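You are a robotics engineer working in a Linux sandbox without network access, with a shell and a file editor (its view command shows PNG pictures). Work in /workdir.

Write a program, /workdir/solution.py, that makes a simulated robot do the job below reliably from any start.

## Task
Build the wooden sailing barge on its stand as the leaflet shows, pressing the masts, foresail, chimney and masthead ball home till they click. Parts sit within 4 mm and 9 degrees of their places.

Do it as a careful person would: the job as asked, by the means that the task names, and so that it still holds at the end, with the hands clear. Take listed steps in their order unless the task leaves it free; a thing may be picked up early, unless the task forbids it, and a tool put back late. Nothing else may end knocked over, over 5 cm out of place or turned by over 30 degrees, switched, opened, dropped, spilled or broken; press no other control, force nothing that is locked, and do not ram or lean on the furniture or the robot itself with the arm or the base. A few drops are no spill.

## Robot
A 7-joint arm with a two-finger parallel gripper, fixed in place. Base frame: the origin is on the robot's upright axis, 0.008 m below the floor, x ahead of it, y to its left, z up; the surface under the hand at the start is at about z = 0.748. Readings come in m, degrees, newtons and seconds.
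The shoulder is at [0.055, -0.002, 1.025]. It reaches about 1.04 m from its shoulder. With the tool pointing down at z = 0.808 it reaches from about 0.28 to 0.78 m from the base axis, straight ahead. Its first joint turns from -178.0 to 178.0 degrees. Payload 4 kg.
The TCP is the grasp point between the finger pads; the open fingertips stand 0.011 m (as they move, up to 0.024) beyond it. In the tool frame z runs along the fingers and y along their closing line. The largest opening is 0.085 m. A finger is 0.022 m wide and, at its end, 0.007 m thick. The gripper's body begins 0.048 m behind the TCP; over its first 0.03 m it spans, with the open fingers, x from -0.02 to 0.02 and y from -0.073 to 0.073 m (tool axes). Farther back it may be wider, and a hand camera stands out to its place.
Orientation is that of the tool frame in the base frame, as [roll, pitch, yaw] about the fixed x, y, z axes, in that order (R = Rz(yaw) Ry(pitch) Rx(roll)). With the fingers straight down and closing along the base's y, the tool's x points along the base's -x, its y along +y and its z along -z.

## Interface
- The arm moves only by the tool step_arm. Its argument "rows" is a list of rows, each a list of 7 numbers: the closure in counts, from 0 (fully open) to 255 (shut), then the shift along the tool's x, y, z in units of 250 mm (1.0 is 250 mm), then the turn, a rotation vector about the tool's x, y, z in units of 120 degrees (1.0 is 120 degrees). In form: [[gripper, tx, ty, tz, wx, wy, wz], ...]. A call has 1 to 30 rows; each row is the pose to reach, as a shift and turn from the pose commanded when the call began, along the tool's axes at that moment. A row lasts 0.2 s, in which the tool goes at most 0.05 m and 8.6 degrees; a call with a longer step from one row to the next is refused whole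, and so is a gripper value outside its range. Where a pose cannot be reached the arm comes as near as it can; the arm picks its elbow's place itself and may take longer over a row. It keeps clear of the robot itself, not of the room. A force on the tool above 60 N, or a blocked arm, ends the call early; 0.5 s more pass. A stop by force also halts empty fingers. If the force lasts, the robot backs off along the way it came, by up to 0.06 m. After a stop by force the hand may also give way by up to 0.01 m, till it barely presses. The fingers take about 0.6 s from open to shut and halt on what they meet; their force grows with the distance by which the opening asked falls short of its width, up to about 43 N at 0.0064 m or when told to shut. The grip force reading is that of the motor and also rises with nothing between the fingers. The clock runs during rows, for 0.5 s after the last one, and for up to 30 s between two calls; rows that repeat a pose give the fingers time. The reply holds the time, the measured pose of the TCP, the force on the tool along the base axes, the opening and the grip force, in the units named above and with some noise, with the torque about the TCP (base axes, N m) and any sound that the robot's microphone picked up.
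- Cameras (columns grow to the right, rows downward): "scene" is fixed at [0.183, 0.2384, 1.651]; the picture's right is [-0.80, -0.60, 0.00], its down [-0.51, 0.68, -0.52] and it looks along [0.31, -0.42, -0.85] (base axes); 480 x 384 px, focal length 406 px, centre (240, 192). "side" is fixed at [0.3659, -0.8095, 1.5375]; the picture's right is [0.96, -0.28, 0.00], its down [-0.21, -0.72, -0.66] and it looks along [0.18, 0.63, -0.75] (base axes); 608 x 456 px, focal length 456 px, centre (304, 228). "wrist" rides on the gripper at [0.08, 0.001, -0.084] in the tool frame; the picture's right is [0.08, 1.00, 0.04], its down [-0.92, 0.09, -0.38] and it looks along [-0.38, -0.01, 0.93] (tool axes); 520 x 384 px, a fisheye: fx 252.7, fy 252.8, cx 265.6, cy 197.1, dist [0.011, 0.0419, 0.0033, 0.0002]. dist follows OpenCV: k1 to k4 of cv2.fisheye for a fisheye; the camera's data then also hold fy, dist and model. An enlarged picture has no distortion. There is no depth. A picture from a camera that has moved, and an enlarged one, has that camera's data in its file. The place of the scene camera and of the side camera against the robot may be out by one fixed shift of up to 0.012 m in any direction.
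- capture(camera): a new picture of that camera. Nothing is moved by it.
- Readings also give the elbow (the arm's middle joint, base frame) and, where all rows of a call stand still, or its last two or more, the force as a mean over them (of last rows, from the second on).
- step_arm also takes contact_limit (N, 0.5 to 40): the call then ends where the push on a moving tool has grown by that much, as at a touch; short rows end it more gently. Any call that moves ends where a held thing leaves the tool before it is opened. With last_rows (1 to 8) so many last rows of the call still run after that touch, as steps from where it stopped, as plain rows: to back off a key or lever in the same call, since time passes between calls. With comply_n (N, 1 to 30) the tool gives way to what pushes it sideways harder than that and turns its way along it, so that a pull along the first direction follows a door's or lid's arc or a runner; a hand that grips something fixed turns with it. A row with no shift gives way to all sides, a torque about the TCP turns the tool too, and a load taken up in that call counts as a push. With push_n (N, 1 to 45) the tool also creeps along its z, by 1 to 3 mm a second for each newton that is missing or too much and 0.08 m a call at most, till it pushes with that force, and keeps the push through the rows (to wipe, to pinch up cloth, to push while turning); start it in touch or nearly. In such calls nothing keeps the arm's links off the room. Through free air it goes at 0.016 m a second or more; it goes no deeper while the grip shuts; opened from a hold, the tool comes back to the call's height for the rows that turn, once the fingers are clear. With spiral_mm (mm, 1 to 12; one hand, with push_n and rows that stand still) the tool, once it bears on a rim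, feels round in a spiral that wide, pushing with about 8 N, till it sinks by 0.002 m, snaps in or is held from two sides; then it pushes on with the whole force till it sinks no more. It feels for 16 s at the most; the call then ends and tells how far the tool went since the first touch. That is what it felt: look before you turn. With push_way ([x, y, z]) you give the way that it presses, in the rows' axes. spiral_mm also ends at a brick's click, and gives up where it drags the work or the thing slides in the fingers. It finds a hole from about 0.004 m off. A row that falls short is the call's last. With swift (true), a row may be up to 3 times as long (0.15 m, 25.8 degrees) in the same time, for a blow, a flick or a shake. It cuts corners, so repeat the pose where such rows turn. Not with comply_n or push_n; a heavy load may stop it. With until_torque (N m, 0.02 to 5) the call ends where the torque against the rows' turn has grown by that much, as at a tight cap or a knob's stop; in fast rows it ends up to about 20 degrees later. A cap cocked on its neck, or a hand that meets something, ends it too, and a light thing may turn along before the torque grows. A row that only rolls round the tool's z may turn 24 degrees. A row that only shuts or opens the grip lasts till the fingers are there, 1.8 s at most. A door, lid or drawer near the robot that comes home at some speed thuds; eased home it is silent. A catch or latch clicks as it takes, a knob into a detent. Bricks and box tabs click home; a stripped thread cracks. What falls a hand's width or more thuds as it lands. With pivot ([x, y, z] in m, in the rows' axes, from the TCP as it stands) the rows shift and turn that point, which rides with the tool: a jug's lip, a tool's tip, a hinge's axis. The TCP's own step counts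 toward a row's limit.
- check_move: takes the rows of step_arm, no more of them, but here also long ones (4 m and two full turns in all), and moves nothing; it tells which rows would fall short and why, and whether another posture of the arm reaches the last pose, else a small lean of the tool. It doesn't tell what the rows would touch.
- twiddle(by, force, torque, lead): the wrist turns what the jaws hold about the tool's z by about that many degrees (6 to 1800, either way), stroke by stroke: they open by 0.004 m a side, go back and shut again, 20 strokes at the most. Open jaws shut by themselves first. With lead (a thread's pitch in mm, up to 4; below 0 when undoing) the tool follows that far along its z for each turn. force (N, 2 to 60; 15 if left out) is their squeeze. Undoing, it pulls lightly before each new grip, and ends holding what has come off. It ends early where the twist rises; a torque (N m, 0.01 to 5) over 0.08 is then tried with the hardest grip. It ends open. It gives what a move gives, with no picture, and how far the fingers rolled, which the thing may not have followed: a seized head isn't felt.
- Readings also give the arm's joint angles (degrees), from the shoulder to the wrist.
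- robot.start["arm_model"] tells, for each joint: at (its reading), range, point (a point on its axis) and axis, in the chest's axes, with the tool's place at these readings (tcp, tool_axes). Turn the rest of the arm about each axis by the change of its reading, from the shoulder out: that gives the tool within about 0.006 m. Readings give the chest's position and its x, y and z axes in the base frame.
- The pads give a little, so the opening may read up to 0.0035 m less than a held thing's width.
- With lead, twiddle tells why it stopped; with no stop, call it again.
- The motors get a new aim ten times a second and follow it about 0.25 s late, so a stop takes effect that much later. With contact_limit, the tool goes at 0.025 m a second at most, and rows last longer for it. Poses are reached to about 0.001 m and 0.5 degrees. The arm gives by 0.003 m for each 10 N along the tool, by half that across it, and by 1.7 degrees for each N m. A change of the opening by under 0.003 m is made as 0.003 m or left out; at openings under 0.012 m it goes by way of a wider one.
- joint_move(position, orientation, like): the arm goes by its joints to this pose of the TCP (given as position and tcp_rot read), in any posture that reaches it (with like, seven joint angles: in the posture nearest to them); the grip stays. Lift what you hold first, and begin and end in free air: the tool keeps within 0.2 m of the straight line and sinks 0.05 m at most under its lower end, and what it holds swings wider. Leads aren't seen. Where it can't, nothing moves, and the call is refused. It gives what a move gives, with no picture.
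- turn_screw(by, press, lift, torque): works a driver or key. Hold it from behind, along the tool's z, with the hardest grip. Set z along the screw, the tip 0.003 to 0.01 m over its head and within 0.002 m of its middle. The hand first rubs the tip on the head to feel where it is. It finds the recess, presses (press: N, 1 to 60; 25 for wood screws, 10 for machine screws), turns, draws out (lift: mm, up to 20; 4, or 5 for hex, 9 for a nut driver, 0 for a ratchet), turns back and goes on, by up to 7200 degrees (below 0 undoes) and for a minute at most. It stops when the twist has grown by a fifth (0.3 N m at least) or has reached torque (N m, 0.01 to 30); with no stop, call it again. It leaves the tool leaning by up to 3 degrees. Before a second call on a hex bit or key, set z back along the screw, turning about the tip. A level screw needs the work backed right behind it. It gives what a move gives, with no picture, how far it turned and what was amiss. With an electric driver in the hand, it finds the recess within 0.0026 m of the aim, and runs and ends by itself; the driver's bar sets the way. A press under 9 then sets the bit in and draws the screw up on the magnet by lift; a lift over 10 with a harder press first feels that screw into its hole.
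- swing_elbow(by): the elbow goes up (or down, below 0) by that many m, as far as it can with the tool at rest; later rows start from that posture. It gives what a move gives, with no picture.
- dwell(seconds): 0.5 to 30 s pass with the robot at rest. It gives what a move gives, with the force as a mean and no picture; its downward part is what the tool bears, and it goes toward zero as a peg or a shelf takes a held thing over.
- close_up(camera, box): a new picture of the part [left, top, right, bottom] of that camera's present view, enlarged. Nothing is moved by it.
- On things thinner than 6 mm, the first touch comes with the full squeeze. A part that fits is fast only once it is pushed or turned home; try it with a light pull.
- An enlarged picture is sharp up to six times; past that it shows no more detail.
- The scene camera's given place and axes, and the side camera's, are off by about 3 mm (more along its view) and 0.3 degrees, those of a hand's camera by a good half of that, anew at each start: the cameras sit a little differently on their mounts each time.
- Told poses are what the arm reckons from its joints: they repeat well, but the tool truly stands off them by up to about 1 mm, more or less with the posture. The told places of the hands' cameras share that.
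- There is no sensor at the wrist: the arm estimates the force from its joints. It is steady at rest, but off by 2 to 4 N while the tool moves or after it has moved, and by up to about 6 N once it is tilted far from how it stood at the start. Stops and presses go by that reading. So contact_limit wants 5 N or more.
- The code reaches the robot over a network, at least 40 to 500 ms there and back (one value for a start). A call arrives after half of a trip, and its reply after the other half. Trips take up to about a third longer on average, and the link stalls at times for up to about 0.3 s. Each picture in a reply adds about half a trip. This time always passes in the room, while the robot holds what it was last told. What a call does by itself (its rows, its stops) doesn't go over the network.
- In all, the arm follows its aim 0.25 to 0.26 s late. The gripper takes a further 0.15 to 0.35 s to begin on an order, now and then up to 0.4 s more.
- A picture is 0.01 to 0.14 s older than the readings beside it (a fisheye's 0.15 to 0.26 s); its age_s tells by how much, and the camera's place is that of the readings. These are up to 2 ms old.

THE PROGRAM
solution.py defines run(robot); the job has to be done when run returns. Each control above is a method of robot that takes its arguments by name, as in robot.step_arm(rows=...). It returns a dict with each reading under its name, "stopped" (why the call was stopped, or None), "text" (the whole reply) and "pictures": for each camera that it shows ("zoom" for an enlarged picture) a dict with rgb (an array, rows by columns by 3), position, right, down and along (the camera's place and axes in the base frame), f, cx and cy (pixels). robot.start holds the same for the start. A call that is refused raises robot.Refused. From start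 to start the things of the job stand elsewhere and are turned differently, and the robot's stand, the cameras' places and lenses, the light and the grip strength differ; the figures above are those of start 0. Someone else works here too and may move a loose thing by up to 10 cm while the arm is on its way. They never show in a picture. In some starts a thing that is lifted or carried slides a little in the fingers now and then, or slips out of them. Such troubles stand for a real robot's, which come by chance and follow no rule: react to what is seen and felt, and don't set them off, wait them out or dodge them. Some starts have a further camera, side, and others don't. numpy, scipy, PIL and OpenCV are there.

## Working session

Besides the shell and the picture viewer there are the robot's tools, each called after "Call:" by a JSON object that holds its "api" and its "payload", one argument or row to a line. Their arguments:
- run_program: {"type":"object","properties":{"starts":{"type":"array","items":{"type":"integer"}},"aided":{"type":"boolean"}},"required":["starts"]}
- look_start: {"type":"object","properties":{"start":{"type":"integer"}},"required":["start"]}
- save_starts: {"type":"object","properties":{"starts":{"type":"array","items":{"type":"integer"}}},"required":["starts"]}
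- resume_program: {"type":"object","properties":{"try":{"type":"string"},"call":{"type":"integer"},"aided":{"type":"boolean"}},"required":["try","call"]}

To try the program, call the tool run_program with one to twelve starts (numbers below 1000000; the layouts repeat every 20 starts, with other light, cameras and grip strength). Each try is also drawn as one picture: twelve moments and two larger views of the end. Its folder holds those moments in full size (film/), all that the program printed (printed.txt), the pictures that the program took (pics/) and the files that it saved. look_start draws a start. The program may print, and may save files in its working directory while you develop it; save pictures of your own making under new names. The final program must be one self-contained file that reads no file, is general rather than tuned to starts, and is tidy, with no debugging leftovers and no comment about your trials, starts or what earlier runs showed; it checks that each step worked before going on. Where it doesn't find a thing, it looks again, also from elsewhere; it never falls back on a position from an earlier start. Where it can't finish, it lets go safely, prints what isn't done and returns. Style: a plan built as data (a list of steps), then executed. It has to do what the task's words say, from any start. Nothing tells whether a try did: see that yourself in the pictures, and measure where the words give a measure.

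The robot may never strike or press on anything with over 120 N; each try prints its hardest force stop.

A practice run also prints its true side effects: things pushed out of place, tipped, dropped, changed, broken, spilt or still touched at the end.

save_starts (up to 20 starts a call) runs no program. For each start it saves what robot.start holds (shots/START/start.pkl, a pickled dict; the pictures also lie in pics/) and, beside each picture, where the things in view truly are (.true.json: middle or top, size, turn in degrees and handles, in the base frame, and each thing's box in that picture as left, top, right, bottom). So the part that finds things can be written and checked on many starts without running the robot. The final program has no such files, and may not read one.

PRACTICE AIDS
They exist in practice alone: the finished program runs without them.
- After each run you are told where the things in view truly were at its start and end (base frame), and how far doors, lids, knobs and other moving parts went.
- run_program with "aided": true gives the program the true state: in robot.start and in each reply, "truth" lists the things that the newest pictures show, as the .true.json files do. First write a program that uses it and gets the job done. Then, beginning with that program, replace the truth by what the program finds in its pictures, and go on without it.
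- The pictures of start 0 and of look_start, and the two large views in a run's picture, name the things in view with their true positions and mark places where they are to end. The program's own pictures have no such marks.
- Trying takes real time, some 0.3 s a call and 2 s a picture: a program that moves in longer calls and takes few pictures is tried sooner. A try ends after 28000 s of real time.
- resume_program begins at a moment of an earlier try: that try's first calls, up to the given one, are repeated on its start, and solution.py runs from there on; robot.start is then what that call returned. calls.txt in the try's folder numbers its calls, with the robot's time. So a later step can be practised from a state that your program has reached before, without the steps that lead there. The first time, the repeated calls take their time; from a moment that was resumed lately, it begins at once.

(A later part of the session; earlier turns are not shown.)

```bash
cd /workdir && ls && wc -l src/* && cat build.sh && cat src/a_geometry.py src/b_kit.py src/d_arm.py
```

```text
__pycache__
build.sh
dev
pics
runs
shots
solution.py
src
start0
stats0.py
   237 src/a_geometry.py
   150 src/b_kit.py
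   195 src/c_vision.py
   184 src/d_arm.py
   173 src/e_bench.py
   194 src/f_spot.py
   218 src/g_grasp.py
   149 src/h_hand.py
    69 src/i_survey.py
   525 src/j_build.py
  2094 total
#!/bin/bash
# ./build.sh dev  -> with recorder;  ./build.sh -> final
cd /workdir
if [ "$1" = dev ]; then cat src/*.py $2 dev/rec.py > solution.py; else cat src/*.py | grep -v '# DEV$' > solution.py; fi
python3 -m py_compile solution.py && wc -l solution.py
"""Builds the wooden sailing barge on its stand, in the order of the leaflet.

Every piece has a small edge model that is fitted to the hand camera's pictures.
Lengths are in millimetres and angles in degrees; poses are 4 x 4 matrices in the base frame.
"""
import contextlib
import copy
import functools
import itertools
from collections import Counter, namedtuple

import cv2
import numpy as np
from scipy.spatial import ConvexHull, cKDTree
from scipy.spatial.transform import Rotation

# ---------------------------------------------------------------- poses

X, Y, Z = np.eye(3)


def unit(v):
    v = np.asarray(v, float)
    return v / np.maximum(np.linalg.norm(v, axis=-1, keepdims=True), 1e-9)


def turn(axis, degrees):
    return cv2.Rodrigues(unit(axis) * np.radians(degrees))[0]


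def turn_vector(rotation):
    return Rotation.from_matrix(rotation).as_rotvec(degrees=True)


def angle(a, b):
    return np.degrees(np.arccos(np.clip(unit(a) @ unit(b), -1, 1)))


def turn_onto(a, b):
    axis = np.cross(a, b)
    if np.linalg.norm(axis) < 1e-9:
        axis = np.cross(a, X if abs(unit(a)[0]) < 0.9 else Y)
    return turn(axis, angle(a, b))


def pose(position=(0, 0, 0), rotation=np.eye(3)):
    T = np.zeros(np.shape(rotation)[:-2] + (4, 4))
    T[..., :3, :3], T[..., :3, 3], T[..., 3, 3] = rotation, position, 1
    return T


def inverse(T):
    return pose(-T[:3, :3].T @ T[:3, 3], T[:3, :3].T)


def apply(T, points):
    return np.asarray(points, float) @ T[:3, :3].T + T[:3, 3]


def shifted(T, shift):
    return pose(T[:3, 3] + shift, T[:3, :3])


def turned_about(T, point, rotation):
    return pose(point + rotation @ (T[:3, 3] - point), rotation @ T[:3, :3])


def apart(A, B):
    """The distance and the angle between two poses."""
    return np.linalg.norm(A[:3, 3] - B[:3, 3]), np.linalg.norm(turn_vector(A[:3, :3].T @ B[:3, :3]))


def between(A, B, share):
    first, last = Rotation.from_matrix(A[:3, :3]), Rotation.from_matrix(B[:3, :3])
    return pose(A[:3, 3] + share * (B[:3, 3] - A[:3, 3]), (first * (first.inv() * last) ** share).as_matrix())


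# ---------------------------------------------------------------- shapes

Piece = namedtuple("Piece", "rings colour kind")


def oblong(x0, x1, y0, y1):
    return np.array([(x0, y0), (x1, y0), (x1, y1), (x0, y1)], float)


def square(side, x=0.0, y=0.0):
    return oblong(-side / 2, side / 2, -side / 2, side / 2) + (x, y)


def circle(diameter, x=0.0, y=0.0, sides=20):
    a = np.arange(sides) * 2 * np.pi / sides
    return np.c_[np.cos(a), np.sin(a)] * diameter / 2 + (x, y)


def at_height(outline, z):
    return np.c_[outline, np.full(len(outline), float(z))]


def stack(colour, *levels, kind="solid"):
    """A convex solid through outlines at rising heights."""
    return Piece(np.array([at_height(outline, z) for outline, z in levels]), colour, kind)


def prism(colour, outline, z0, z1):
    return stack(colour, (outline, z0), (outline, z1))


def turned(colour, *profile):
    """A solid of revolution through pairs of diameter and height."""
    return stack(colour, *[(circle(diameter), z) for diameter, z in profile])


def plate(colour, outline, y0, y1):
    """An upright plate with a convex outline in x and z."""
    return Piece(np.array([[(x, y, z) for x, z in outline] for y in (y0, y1)], float), colour, "solid")


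def peg(shape, width, tip, x, y, z0, z1, taper):
    return stack("wood", (shape(width, x, y), z0), (shape(width, x, y), z1 - taper), (shape(tip, x, y), z1))


def mouth(outline, z):
    """The rim of a hole in a level face."""
    return Piece(at_height(outline, z)[None], None, "mark")


def porthole(diameter, x, y, z):
    return Piece(at_height(circle(diameter, x, z), y)[None][..., [0, 2, 1]], None, "mark")


def piece_faces(piece):
    """Outward normals of a piece's side faces (band, side, 3) and of its two ends."""
    rings = piece.rings
    ahead = np.roll(rings, -1, axis=1)
    sides = unit(np.cross(ahead[1:] - rings[:-1], rings[1:] - ahead[:-1]))
    end = unit(np.cross(rings[0], ahead[0]).sum(0))
    if piece.kind == "solid" and end @ (rings[-1].mean(0) - rings[0].mean(0)) < 0:
        sides, end = -sides, -end
    return sides, end


def piece_edges(piece):
    """Rows of start, end and the normals of the two faces that meet in an edge."""
    rings = piece.rings
    ahead = np.roll(rings, -1, axis=1)
    sides, end = piece_faces(piece)
    cap = np.broadcast_to(end, rings[:1].shape)
    if piece.kind == "mark":
        return np.stack([rings, ahead, cap, -cap], 2).reshape(-1, 4, 3)
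    bands = np.concatenate([-cap, sides, cap] if piece.kind == "solid" else [sides[-1:], sides, sides[-1:]])
    around = np.stack([rings, ahead, bands[:-1], bands[1:]], 2)
    along = np.stack([rings[:-1], rings[1:], sides, np.roll(sides, 1, axis=1)], 2)
    return np.concatenate([around, along]).reshape(-1, 4, 3)


def piece_skin(piece, spacing):
    """Points spread over a piece's surface, with their normals."""
    rings = piece.rings
    ahead = np.roll(rings, -1, axis=1)
    sides, end = piece_faces(piece)
    corners = [np.stack([rings[:-1], ahead[:-1], ahead[1:]], 2), np.stack([rings[:-1], ahead[1:], rings[1:]], 2)]
    normals = [sides, sides]
    for k, sign in ((0, -1), (-1, 1)) if piece.kind == "solid" else ():
        corners.append(np.stack([rings[k], ahead[k], np.broadcast_to(rings[k].mean(0), rings[k].shape)], 1)[None])
        normals.append(np.broadcast_to(sign * end, rings[:1].shape))
    corners, normals = np.concatenate(corners).reshape(-1, 3, 3), np.concatenate(normals).reshape(-1, 3)
    legs = corners[:, 1:] - corners[:, :1]
    area = np.cumsum(np.linalg.norm(np.cross(legs[:, 0], legs[:, 1]), axis=1) / 2)
    count = np.arange(int(area[-1] / spacing ** 2) + 1)
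    face = np.searchsorted(area, (count + 0.5) / len(count) * area[-1])
    share = (0.5 + count[:, None] * (0.7548777, 0.5698403)) % 1
    share = np.where(share.sum(1, keepdims=True) > 1, 1 - share, share)
    return corners[face, 0] + np.einsum("nk,nkj->nj", share, legs[face]), normals[face]


def thinned(points, cell):
    """The first of the points in each cell of a grid."""
    return points[np.unique(np.floor(points / cell) @ (1, 1e3, 1e6), return_index=True)[1]]


class Shape:
    """A rigid thing made of pieces: its edges for fitting and its skin for colours and collisions."""

    def __init__(self, pieces, scale=1.0, spacing=1.0):
        self.pieces = [p._replace(rings=p.rings * scale) for p in pieces]
        self.edges = np.concatenate([piece_edges(p) for p in self.pieces])
        start, end, first, second = self.edges.transpose(1, 0, 2)
        count = np.maximum(1, np.round(np.linalg.norm(end - start, axis=1) / spacing)).astype(int)
        self.edge_of = np.repeat(np.arange(len(count)), count)
        self.share = np.concatenate([(np.arange(n) + 0.5) / n for n in count])[:, None]
        self.dots = start[self.edge_of] + self.share * (end - start)[self.edge_of]
        self.tangents = unit(end - start)[self.edge_of]
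        self.lengths = (np.linalg.norm(end - start, axis=1) / count)[self.edge_of]
        self.sharp = (first * second).sum(1) < np.cos(np.radians(35))
        bodies = [p for p in self.pieces if p.kind != "mark"]
        self.solids = [p.rings.reshape(-1, 3) for p in bodies]
        self.walls = [np.unique(ConvexHull(p.rings.reshape(-1, 3)).equations.round(4), axis=0)
                      for p in bodies if p.kind == "solid"]
        self.corners = np.concatenate(self.solids)
        self.middle = (self.corners.min(0) + self.corners.max(0)) / 2
        self.radius = np.linalg.norm(self.corners - self.middle, axis=1).max()
        skins = [piece_skin(p, 2.0 * spacing) for p in bodies]
        skin, normals = (np.concatenate(a) for a in zip(*skins))
        colours = np.concatenate([[p.colour] * len(s[0]) for p, s in zip(bodies, skins)])
        outside = ~self.contains(skin + 0.3 * normals)
        self.skin, self.normals, self.colours = skin[outside], normals[outside], colours[outside]
        self.cloud = thinned(np.concatenate([self.corners, self.dots[self.sharp[self.edge_of]], self.skin]), 3.5)
        self.boxes = np.array([np.c_[solid.min(0), solid.max(0)] for solid in self.solids])

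    def contains(self, points, margin=0.0):
        inside = np.zeros(len(points), bool)
        for walls in self.walls:
            inside |= (points @ walls[:, :3].T + walls[:, 3]).max(1) < margin
        return inside

    def hides(self, points, eye, margin=-0.15):
        """Which of the points this shape hides from the eye; all in the shape's own frame."""
        hidden = np.zeros(len(points), bool)
        for walls in self.walls:
            here = walls[:, :3] @ points.T + walls[:, 3:] - margin
            rate = (walls[:, :3] @ eye + walls[:, 3] - margin)[:, None] - here + 1e-9
            crossing = -here / rate
            hidden |= np.where(rate < 0, crossing, 0).max(0, initial=0) < np.where(rate > 0, crossing, 1).min(0)
        return hidden

    def visible_dots(self, eye, most=400):
        """Indices of edge dots that show from the eye, evenly spread along the edges."""
        sight = unit(eye - self.edges[:, 0])
        first, second = (self.edges[:, 2] * sight).sum(1), (self.edges[:, 3] * sight).sum(1)
        outline = (first > 0) != (second > 0)
        index = np.flatnonzero((outline | (self.sharp & (np.minimum(first, second) > 0.08)))[self.edge_of])
        run = np.cumsum(self.lengths[index])
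        index = index[np.unique(np.searchsorted(run, (np.arange(most) + 0.5) / most * run[-1]))]
        return index[~self.hides(self.dots[index], eye)]


# ---------------------------------------------------------------- the kit and the plan
# The hull's frame has its origin on the deck, x towards the bow and y to port. A seated part has the
# same axes, with its origin at the foot of its hole or post. The kit's true size is measured on the hull.

WATER, TABLE, STAND = -49.6, -58.3, 118.0
BOARD, RIM = (-342.5, 326.0, -199.8, 123.6), 10.4
HOLDERS = {"main mast": (303, 76.7, 21.7), "foresail": (303, -9.5, 19.7), "small mast": (-243, 76.7, 19.7)}
ROUND = 24

Grip = namedtuple("Grip", "axis box cost", defaults=[0.0])
Design = namedtuple("Design", "pieces turns lead grips drops", defaults=[(0,)])
Step = namedtuple("Step", "part host place clicks")


def hull_pieces():
    side = [(-166, 34.5), (-132.45, 44.1), (-94.2, 47.95), (78.25, 47.95), (111.75, 42.2), (137.6, 30.65),
            (157, 16.1), (169, 3)]
    deck = np.array([(x, -y) for x, y in side] + side[::-1])
    pieces = [stack("wood", (deck * (0.9, 0.8), -30), (deck, 0))]
    for x, y in ((-155.4, 0), (11.16, 38.3), (11.16, -38.3)):
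        pieces.append(peg(square, 6.78, 3.27, x, y, 0, 19.2, 2.83))
    for (x, height), y in itertools.product(((-88.36, 19.24), (118.38, 17.3)), (-15.3, 15.3)):
        pieces.append(peg(circle, 5.63, 2.47, x, y, 0, height, 3.7))
    for x, outer, inner in ((-122.83, 16, 10.85), (45.63, 17.9, 12.77), (143.28, 16, 10.85)):
        pieces += [prism("green", square(outer, x), 0, 17.3), mouth(square(inner, x), 17.3)]
    for x0, x1 in ((-58.15, 24.96), (67.21, 96.75)):
        foot, top = oblong(x0, x1, -16.66, 16.66), oblong(x0 + 1.9, x1 - 1.9, -14.75, 14.75)
        pieces.append(stack("wood", (foot, 0), (foot, 3.65), (top, 6.9)))
    return pieces


def board_pieces():
    """The board first, then the hull's stand, the masts' holders and the bare posts."""
    pieces = [prism("wood", oblong(*BOARD), TABLE, WATER), prism("wood", oblong(-STAND, STAND, -46, 46), WATER, -40)]
    pieces += [prism("wood", square(side, x, y), WATER, WATER + 23) for x, y, side in HOLDERS.values()]
    pieces.append(prism("wood", square(7.7, -243), WATER, WATER + 30))
    for x, y, offset in ((-264.5, -96, 4), (-242, -158, 0), (293.5, -158, 0)):
        pieces += [prism("wood", square(16, x, y), WATER, WATER + 34),
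                   peg(square, 6.75, 3.3, x + offset, y, WATER + 34, WATER + 52, 2.8)]
    return pieces + [mouth(oblong(*np.add(BOARD, (RIM, -RIM, RIM, -RIM))), WATER)]


def leeboard(side):
    blade = [(8.53, 14.58), (-8.94, 14.58), (-63.02, -2.51), (-66.65, -13.62), (-57.52, -26.41), (8.53, 1.91)]
    inner, joint, outer = side * np.array([-8.55, 10.45, 16.15])
    return Design([prism("wood", oblong(-8.53, 8.53, *sorted((inner, joint))), 0, 14.87), mouth(square(7.56), 14.87),
                   mouth(square(9.2), 0), plate("wood", blade, joint, outer)], 1, 19.2,
                  [Grip(Y, (-8.5, 8.5, inner, outer, 0, 14.8)), Grip(X, (-8.53, 8.53, inner, joint, 0, 14.8), 0.2),
                   Grip(turn(Y, -20.4) @ Z, (-40, -8, joint, outer, -2.9, 18.0), 0.5)])


def mast_grips(side, z0, z1, axes=(X, Y)):
    return [Grip(axis, (-side / 2, side / 2, -side / 2, side / 2, z0, z1)) for axis in axes]


def corner_grips(z):
    """A thin mast that has fallen over can be pinched with the fingertips' corners."""
    return [Grip(X, (-3.85, 3.85, *span, z - 3, z + 3), 3.0) for span in ((0.3, 3.85), (-3.85, -0.3))]


# turns: in how many turns about z a part looks alike. lead: how far it slides to its seat.
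# drops: how far short of its seat it may be let go.
# A grip closes along its axis on two faces of its box, which is turned with a slanting axis.
KIT = {
    "port leeboard": leeboard(1),
    "starboard leeboard": leeboard(-1),
    "rudder": Design(
        [prism("white", oblong(-11.86, 8.56, -8.56, 8.56), 0, 14.9), mouth(square(7.5), 14.9), mouth(square(9.2), 0),
         plate("white", [(-12, -28.47), (-12, 14.54), (-19.08, 14.54), (-41.93, -13.89), (-41.93, -28.47)], -3.73, 3.73)],
        1, 19.2, [Grip(Y, (-11.8, 8.5, -8.56, 8.56, 0, 14.9)), Grip(X, (-41.93, -12, -3.7, 3.7, -28.4, -13.9), 0.5),
                  Grip(Z, (-11.8, 8.5, -8.5, 8.5, 0, 14.9))]),
    "windlass": Design(
        [prism("blue", oblong(-8.52, 8.52, *span), 0, 18.82) for span in ((8.75, 21.9), (-21.9, -8.75))]
        + [plate("blue", circle(13.37, 0, 10.85), -8.75, 8.75)]
        + [mouth(circle(width, 0, y), z) for y in (-15.3, 15.3) for width, z in ((8.6, 0), (7.07, 18.82))],
        2, 17.3, [Grip(Y, (-8.5, 8.5, -21.9, 21.9, 0, 18.8)), Grip(X, (-8.52, 8.52, 8.8, 21.9, 0, 18.8), 0.3)]),
    "short hatch cover": Design(
        [prism("green", oblong(-18.9, 18.9, -20.78, 20.78), 0, 15.05), mouth(oblong(-15.5, 15.5, -17.4, 17.4), 0),
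         peg(circle, 12.26, 5.57, 0, 0, 15.05, 27.87, 7.25)],
        2, 6.9, [Grip(axis, (-18.9, 18.9, -20.78, 20.78, 0, 15)) for axis in (X, Y)]),
    "long hatch cover": Design(
        [prism("green", oblong(-45.62, 45.62, -20.76, 20.76), 0, 15), mouth(oblong(-42.2, 42.2, -17.4, 17.4), 0)]
        + [peg(circle, 5.67, 2.5, 22.6 * k, 0, 15, 28.7, 3.45) for k in (-1.5, -0.5, 0.5, 1.5)],
        2, 6.9, [Grip(Y, (x - 15, x + 15, -20.76, 20.76, 0, 15)) for x in (0, 25)]),
    "deck cabin": Design(
        [prism("white", oblong(-19.07, 19.07, -24.84, 24.84), 0, 20.42), peg(circle, 5.64, 2.54, 0, 0, 20.42, 31.24, 3.64)]
        + [mouth(circle(width, 0, y), z) for y in (-15.33, 15.33) for width, z in ((8.5, 0), (6.94, 20.42))]
        + [porthole(8.2, x, y, 10.8) for x in (-9.58, 9.58) for y in (-24.84, 24.84)],
        2, 19.2, [Grip(axis, (-19.07, 19.07, -24.84, 24.84, 0, 20.4)) for axis in (X, Y)]),
    "barrel": Design(
        [turned("wood", (15.83, 0), (18.64, 4.6), (19.13, 11.5), (18.64, 18.4), (15.83, 23.02)),
         turned("black", (17.8, 2.9), (18.73, 4.78)), turned("black", (18.73, 18.24), (17.8, 20.12)),
         mouth(circle(8.4), 0), mouth(circle(6.8), 23.02)],
        ROUND, 13.7, [Grip(Y, (-2, 2, -9.55, 9.55, 5, 18)), Grip(Z, (-7, 7, -6, 6, 0, 23.02), 0.5)], (0, 5.5)),
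    "lifebuoy": Design(
        [Piece(np.array([at_height(circle(24.44 + 10.6 * np.cos(a), sides=24), 5.3 + 5.3 * np.sin(a))
                         for a in np.linspace(0, 2 * np.pi, 17)]), "striped", "ring")],
        ROUND, 12.8, [Grip(Y, (-2, 2, -17.5, 17.5, 2, 8.6))]),
    "chimney": Design(
        [prism("black", circle(13.47), 0, 22.16), prism("black", circle(16.35), 22.16, 26.04),
         mouth(circle(8.1), 0), mouth(circle(6.54), 26.04)],
        ROUND, 10.8, [Grip(Y, (-2, 2, -8.17, 8.17, 14, 26)), Grip(Z, (-7, 7, -6, 6, 0, 26.04), 0.5)]),
    "foresail": Design(
        [prism("wood", square(7.67), 0, 44),
         plate("white", [(-3.8, 33.45), (-3.8, 43.3), (-81.35, 121.6), (-74.5, 35.3)], -1.82, 1.82)],
        1, 17.3, mast_grips(7.67, 24, 44, [Y]) + mast_grips(7.67, 15, 33, [X]) + corner_grips(24)
        + [Grip(Y, (-42, -24, -1.82, 1.82, 44, 62), 1.5), Grip(Y, (-77, -59, -1.82, 1.82, 78, 96), 1.8)]),
    "main mast": Design(
        [prism("wood", square(9.6), 0, 124.6), prism("wood", square(15.24), 124.6, 127.5),
         prism("wood", square(7.72), 127.5, 160.9), peg(circle, 5.75, 2.6, 0, 0, 160.9, 172, 3.66),
         plate("rust", [(-4.8, 44.9), (-4.8, 121), (-84.3, 128.6), (-107.2, 42.9)], -1.84, 1.84)],
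        1, 17.3, mast_grips(7.72, 130, 160) + mast_grips(9.6, 85, 115, [Y]) + mast_grips(9.6, 26, 44, [X])),
    "small mast": Design(
        [prism("wood", square(7.71), 0, 100),
         plate("rust", [(-3.85, 37.9), (-3.85, 87.3), (-44.1, 102.6), (-57.5, 35.9)], -1.84, 1.84)],
        1, 17.3, mast_grips(7.71, 72, 100, [Y]) + mast_grips(7.71, 88, 100, [X]) + mast_grips(7.71, 19, 37, [X])
        + corner_grips(28) + corner_grips(97)),
    "topsail": Design(
        [prism("wood", square(15.13), 0, 33), mouth(square(8.52), 33), mouth(square(10.1), 0),
         plate("ochre", [(-7.56, 33), (-81.8, 6.44), (-7.56, 1.08)], -1.82, 1.82)],
        1, 44.5, mast_grips(15.13, 8, 33, [Y]) + [Grip(X, (-7.56, 7.56, *span, 16, 24), 1.5) for span in ((4.5, 7.5), (-7.5, -4.5))]
        + [Grip(Z, (-7.5, 7.5, -7.5, 7.5, 0, 33)), Grip(Y, (-40, -22, -1.82, 1.82, 6, 22), 2.5),
           Grip(Y, (-58, -40, -1.82, 1.82, 5, 16), 3.0)]),
    "masthead ball": Design(
        [turned("red", (13, 0), (18.2, 3.9), (18.8, 8.6), (16.6, 13.35), (13.9, 15.8), (9.9, 17.7), (4.9, 18.8)),
         mouth(circle(8), 0)],
        ROUND, 8.0, [Grip(Y, (-2, 2, -9.4, 9.4, 2, 12))]),
}

PLAN = [
    Step("port leeboard", "hull", (11.16, 38.3, 0), False),
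    Step("starboard leeboard", "hull", (11.16, -38.3, 0), False),
    Step("rudder", "hull", (-155.4, 0, 0), False),
    Step("windlass", "hull", (118.38, 0, 0), False),
    Step("short hatch cover", "hull", (81.98, 0, 0), False),
    Step("long hatch cover", "hull", (-16.6, 0, 0), False),
    Step("deck cabin", "hull", (-88.36, 0, 0), False),
    Step("barrel", "long hatch cover", (-33.9, 0, 15), False),
    Step("barrel", "long hatch cover", (-11.3, 0, 15), False),
    Step("barrel", "long hatch cover", (11.3, 0, 15), False),
    Step("barrel", "long hatch cover", (33.9, 0, 15), False),
    Step("lifebuoy", "short hatch cover", (0, 0, 15.05), False),
    Step("chimney", "deck cabin", (0, 0, 20.42), True),
    Step("foresail", "hull", (143.28, 0, 0), True),
    Step("main mast", "hull", (45.63, 0, 0), True),
    Step("small mast", "hull", (-122.83, 0, 0), True),
    Step("topsail", "main mast", (0, 0, 127.5), False),
    Step("masthead ball", "main mast", (0, 0, 164), True),
]

# ---------------------------------------------------------------- the arm and the hand

UPPER_ARM, FOREARM, WRIST_TO_TCP = 420.8, 314.3, 309.5
FULL_OPENING = 85.2
SLACK, COCKING_COST = 8.0, 4.0
DOWNWARD = turn(X, 180)


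class Trouble(Exception):
    """A step did not work out as intended."""


class Cramped(Trouble):
    """No grasp has room."""


class Lost(Trouble):
    """A step cannot be done however often it is tried."""


def ramp(value, start, end):
    """Nothing up to start, rising to one at end, and infinite beyond."""
    share = (value - start) / (end - start)
    return np.where(share > 1, np.inf, np.maximum(share, 0) ** 2)


def fingertip(opening):
    """How far the fingertips stand beyond the TCP."""
    return np.sqrt(57.5 ** 2 - (opening / 2 - 5.7) ** 2) - 32.8


def finger_boxes(opening):
    half, tip = opening / 2, fingertip(opening)
    boxes = np.array([(-11, 11, half, half + 7.5, tip - 38, tip), (-8, 8, half, half + 14, tip - 45, tip - 4),
                      (-20, 20, min(half + 2, 8), half + 32, -60, tip - 38)]).reshape(-1, 3, 2)
    return np.concatenate([boxes, np.sort(boxes * [[1], [-1], [1]])])


def box_corners(boxes):
    return np.stack([boxes[:, range(3), ends] for ends in itertools.product((0, 1), repeat=3)], 1)


class Arm:
    """Moves the tool, and knows which poses suit the arm and how much room the hand takes."""

    def __init__(self, robot):
        self.robot = robot
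        self.clicked, self.cocked = False, False
        self.note(robot.start)
        self.aim, self.rests = self.tool, 1
        self.closure = 0.0
        self.shoulder = (np.array(robot.start["chest position"]) + robot.start["arm_model"]["point"][0] * (X + Y)) * 1000
        x, y, z = apply(inverse(self.tool), np.array(robot.start["pictures"]["wrist"]["position"]) * 1000)
        self.body = np.array([(-22, 22, -75, 75, -95, -46), (-41, 41, -48, 48, -145, -62), (-52, 52, -52, 52, -350, -138),
                              (35, 96, -50, 50, -176, -128), (-63, -35, -18, 18, -125, -75),
                              (35, x + 26, y - 21, y + 21, -128, z + 13)]).reshape(-1, 3, 2)

    def note(self, reply):
        self.tool = pose(np.array(reply["position"]) * 1000,
                         Rotation.from_euler("xyz", reply["tcp_rot"], degrees=True).as_matrix())
        self.opening, self.force = reply["opening"] * 1000, np.array(reply["force"])
        self.joints, self.elbow = np.array(reply["joint angles"]), np.array(reply["elbow"]) * 1000
        self.stopped, heard = bool(reply.get("stopped")), str(reply.get("heard"))
        self.clicked = "snap" in heard or "click" in heard or (self.clicked and "pop" not in heard)

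    def boxes(self, opening):
        return np.concatenate([finger_boxes(opening), self.body])

    def joints_for(self, tools, cocked):
        """The joint angles for one or more tool poses, with the elbow up and the wrist drooping or cocked back."""
        def twist(a, b, axis):
            return np.arctan2((np.cross(a, b) * axis).sum(-1), (a * b).sum(-1))

        ahead = tools[..., :3, 2]
        x, y, z = np.moveaxis(tools[..., :3, 3] - WRIST_TO_TCP * ahead - self.shoulder, -1, 0)
        bearing, out = np.arctan2(y, x), np.hypot(x, y)
        bend = np.arccos(np.clip((out ** 2 + z ** 2 - UPPER_ARM ** 2 - FOREARM ** 2) / (2 * UPPER_ARM * FOREARM), -1, 1))
        stoop = np.arctan2(out, z) - np.arctan2(FOREARM * np.sin(bend), UPPER_ARM + FOREARM * np.cos(bend))
        outward = np.stack([np.cos(bearing), np.sin(bearing), 0 * x], -1)
        forearm = np.sin(stoop + bend)[..., None] * outward + np.cos(stoop + bend)[..., None] * Z
        hinge = unit(np.cross(forearm, ahead)) * (-1 if cocked else 1)
        return np.degrees(np.stack([bearing, stoop, 0 * x, bend, twist(np.cross(Z, outward), hinge, -forearm),
                                    twist(forearm, ahead, hinge), twist(hinge, -tools[..., :3, 1], -ahead)], -1))

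    def strain(self, tools, slack=0.0, cocked=False):
        """Zero for easy poses, growing towards the arm's limits, and infinite beyond; slack widens the limits."""
        _, stoop, _, bend, *wrist = np.moveaxis(self.joints_for(tools, cocked), -1, 0)
        swivel, flex, roll = np.abs(wrist)
        ranges = [(bend, 50, 20), (bend, 118, 133 + 3 * cocked), (stoop + bend, 170, 190 + 8 * cocked), (swivel, 90, 135),
                  (flex, 32, 14), (flex, 96, 110), (roll, 115, 155)]
        return 1.5 * sum(ramp(value, easy, limit + slack * np.sign(limit - easy)) for value, easy, limit in ranges)

    def polar(self, tool):
        """Bearing, radius and height of a pose, the tool's lean and its spin, all as seen from the shoulder."""
        x, y, _ = tool[:3, 3] - self.shoulder
        bearing = np.degrees(np.arctan2(y, x))
        rotation = turn(Z, -bearing) @ tool[:3, :3]
        lean = turn_onto(-Z, rotation[:, 2])
        front = lean.T @ rotation[:, 0]
        spin = np.degrees(np.arctan2(front[1], front[0]))
        spin += 360 * np.round((self.joints_for(tool, self.cocked)[6] - spin) / 360)
        return np.r_[bearing, np.hypot(x, y), tool[2, 3], turn_vector(lean)[:2], spin]

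    def from_polar(self, values):
        bearing, radius, height, roll, pitch, spin = np.atleast_2d(values).T
        swing = Rotation.from_rotvec(bearing[:, None] * Z, degrees=True)
        lean = Rotation.from_rotvec(np.c_[roll, pitch, 0 * roll], degrees=True)
        return pose(swing.apply(np.c_[radius, 0 * radius, height]) + self.shoulder * (X + Y),
                    (swing * lean * Rotation.from_rotvec(spin[:, None] * Z, degrees=True)).as_matrix() @ DOWNWARD)

    def follow(self, poses, **options):
        """Takes the tool through the poses, one a row, and lets it settle; tells whether it got to the last."""
        poses = list(poses) + [poses[-1]] * 2
        for rows in np.array_split(poses, (len(poses) - 1) // 30 + 1):
            steps = inverse(self.aim) @ rows
            reply = self.robot.step_arm(rows=[np.r_[self.closure, T[:3, 3] / 250, turn_vector(T[:3, :3]) / 120].tolist()
                                              for T in steps], **options)
            self.note(reply)
            self.aim = self.aim @ steps[-1]
            shift, swing = apart(self.aim, self.tool)
            if reply["stopped"] or shift > 6 or swing > 3 or "push_n" in options:
                self.aim, self.rests = self.tool, 0
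                return False
            self.rests += 1
            self.aim = between(self.aim, self.tool, max(1 / self.rests, 0.25 if shift < 1.3 else 1))
        return True

    def move(self, goal, stride=25.0, **options):
        shift, swing = apart(self.aim, goal)
        count = int(max(shift / stride, swing / 7.5)) + 1
        return self.follow([between(self.aim, goal, (k + 1) / count) for k in range(count)], **options)

    def touch_down(self, goal, near):
        """Goes gently towards a pose, a little more firmly after each touch; tells whether it came that near."""
        for limit in (6, 9, 12):
            self.move(goal, 3.0, contact_limit=limit)
            if apart(self.tool, goal)[0] < near:
                return True
        return False

    def press(self, forces, floor, foot=None, **options):
        """Pushes straight down with one force after another, till it clicks, sinks to a floor or tips; eases off.

        Under load the arm bends aside, which jams a peg: so the tool is steered back and stirred a little,
        or rocked about the peg's foot where that is given.
        """
        way, origin, unloaded, steered = (-self.aim[2, :3]).tolist(), self.tool[:3, 3], self.force, np.zeros(3)
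        if foot is None:
            sways = [pose(shift) for shift in at_height(circle(2.0, sides=10), 0)]
        else:
            roll = min(2.0, 180 / (self.tool - foot)[2, 3])
            sways = [foot @ turned_about(inverse(foot), 8 * Z, turn(X, roll * np.sin(phase)) @ turn(Z, 4 * np.sin(2 * phase)))
                     for phase in np.arange(20) * np.pi / 10]
        for count, force in enumerate(forces):
            tipping = np.linalg.norm(steered) > 11 or (foot is None and np.linalg.norm((self.force - unloaded)[:2]) > 7)
            if self.clicked or self.tool[2, 3] < floor or tipping or (count and self.stopped):
                break
            back = (origin - self.tool[:3, 3]).clip(-3, 3) * (X + Y)
            rows = np.array([pose(), pose(), *(sways if count else []), pose()]) @ shifted(self.aim, back)
            self.follow(rows, push_n=force, push_way=way, **options)
            origin, steered = origin if count else self.tool[:3, 3], steered + back
        self.follow([shifted(self.aim, -share * steered) for share in (0.3, 0.5, 0.6, 0.6, 0.6, 0.6)], push_n=4, push_way=way)
        aside = (self.force - unloaded) * (X + Y)
        if np.linalg.norm(aside) > 4:
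            self.follow([shifted(self.aim, 0.5 * aside)], push_n=4, push_way=way)

    def raise_elbow(self):
        if abs(self.joints[2]) > 30:
            self.note(self.robot.swing_elbow(by=0.3))
            self.aim, self.rests = self.tool, 1

    def jump(self, goal, cocked=False):
        """Goes by the joints, ending with the elbow up."""
        self.note(self.robot.joint_move(position=(goal[:3, 3] / 1000).tolist(), like=self.joints_for(goal, cocked).tolist(),
                                        orientation=Rotation.from_matrix(goal[:3, :3]).as_euler("xyz", degrees=True).tolist()))
        self.aim, self.rests, self.cocked = self.tool, 1, cocked

    def set_fingers(self, opening):
        closure = float(np.clip((FULL_OPENING - opening) / FULL_OPENING * 255, 0, 255))
        if closure != self.closure:
            self.closure = closure
            self.follow([self.aim])
```

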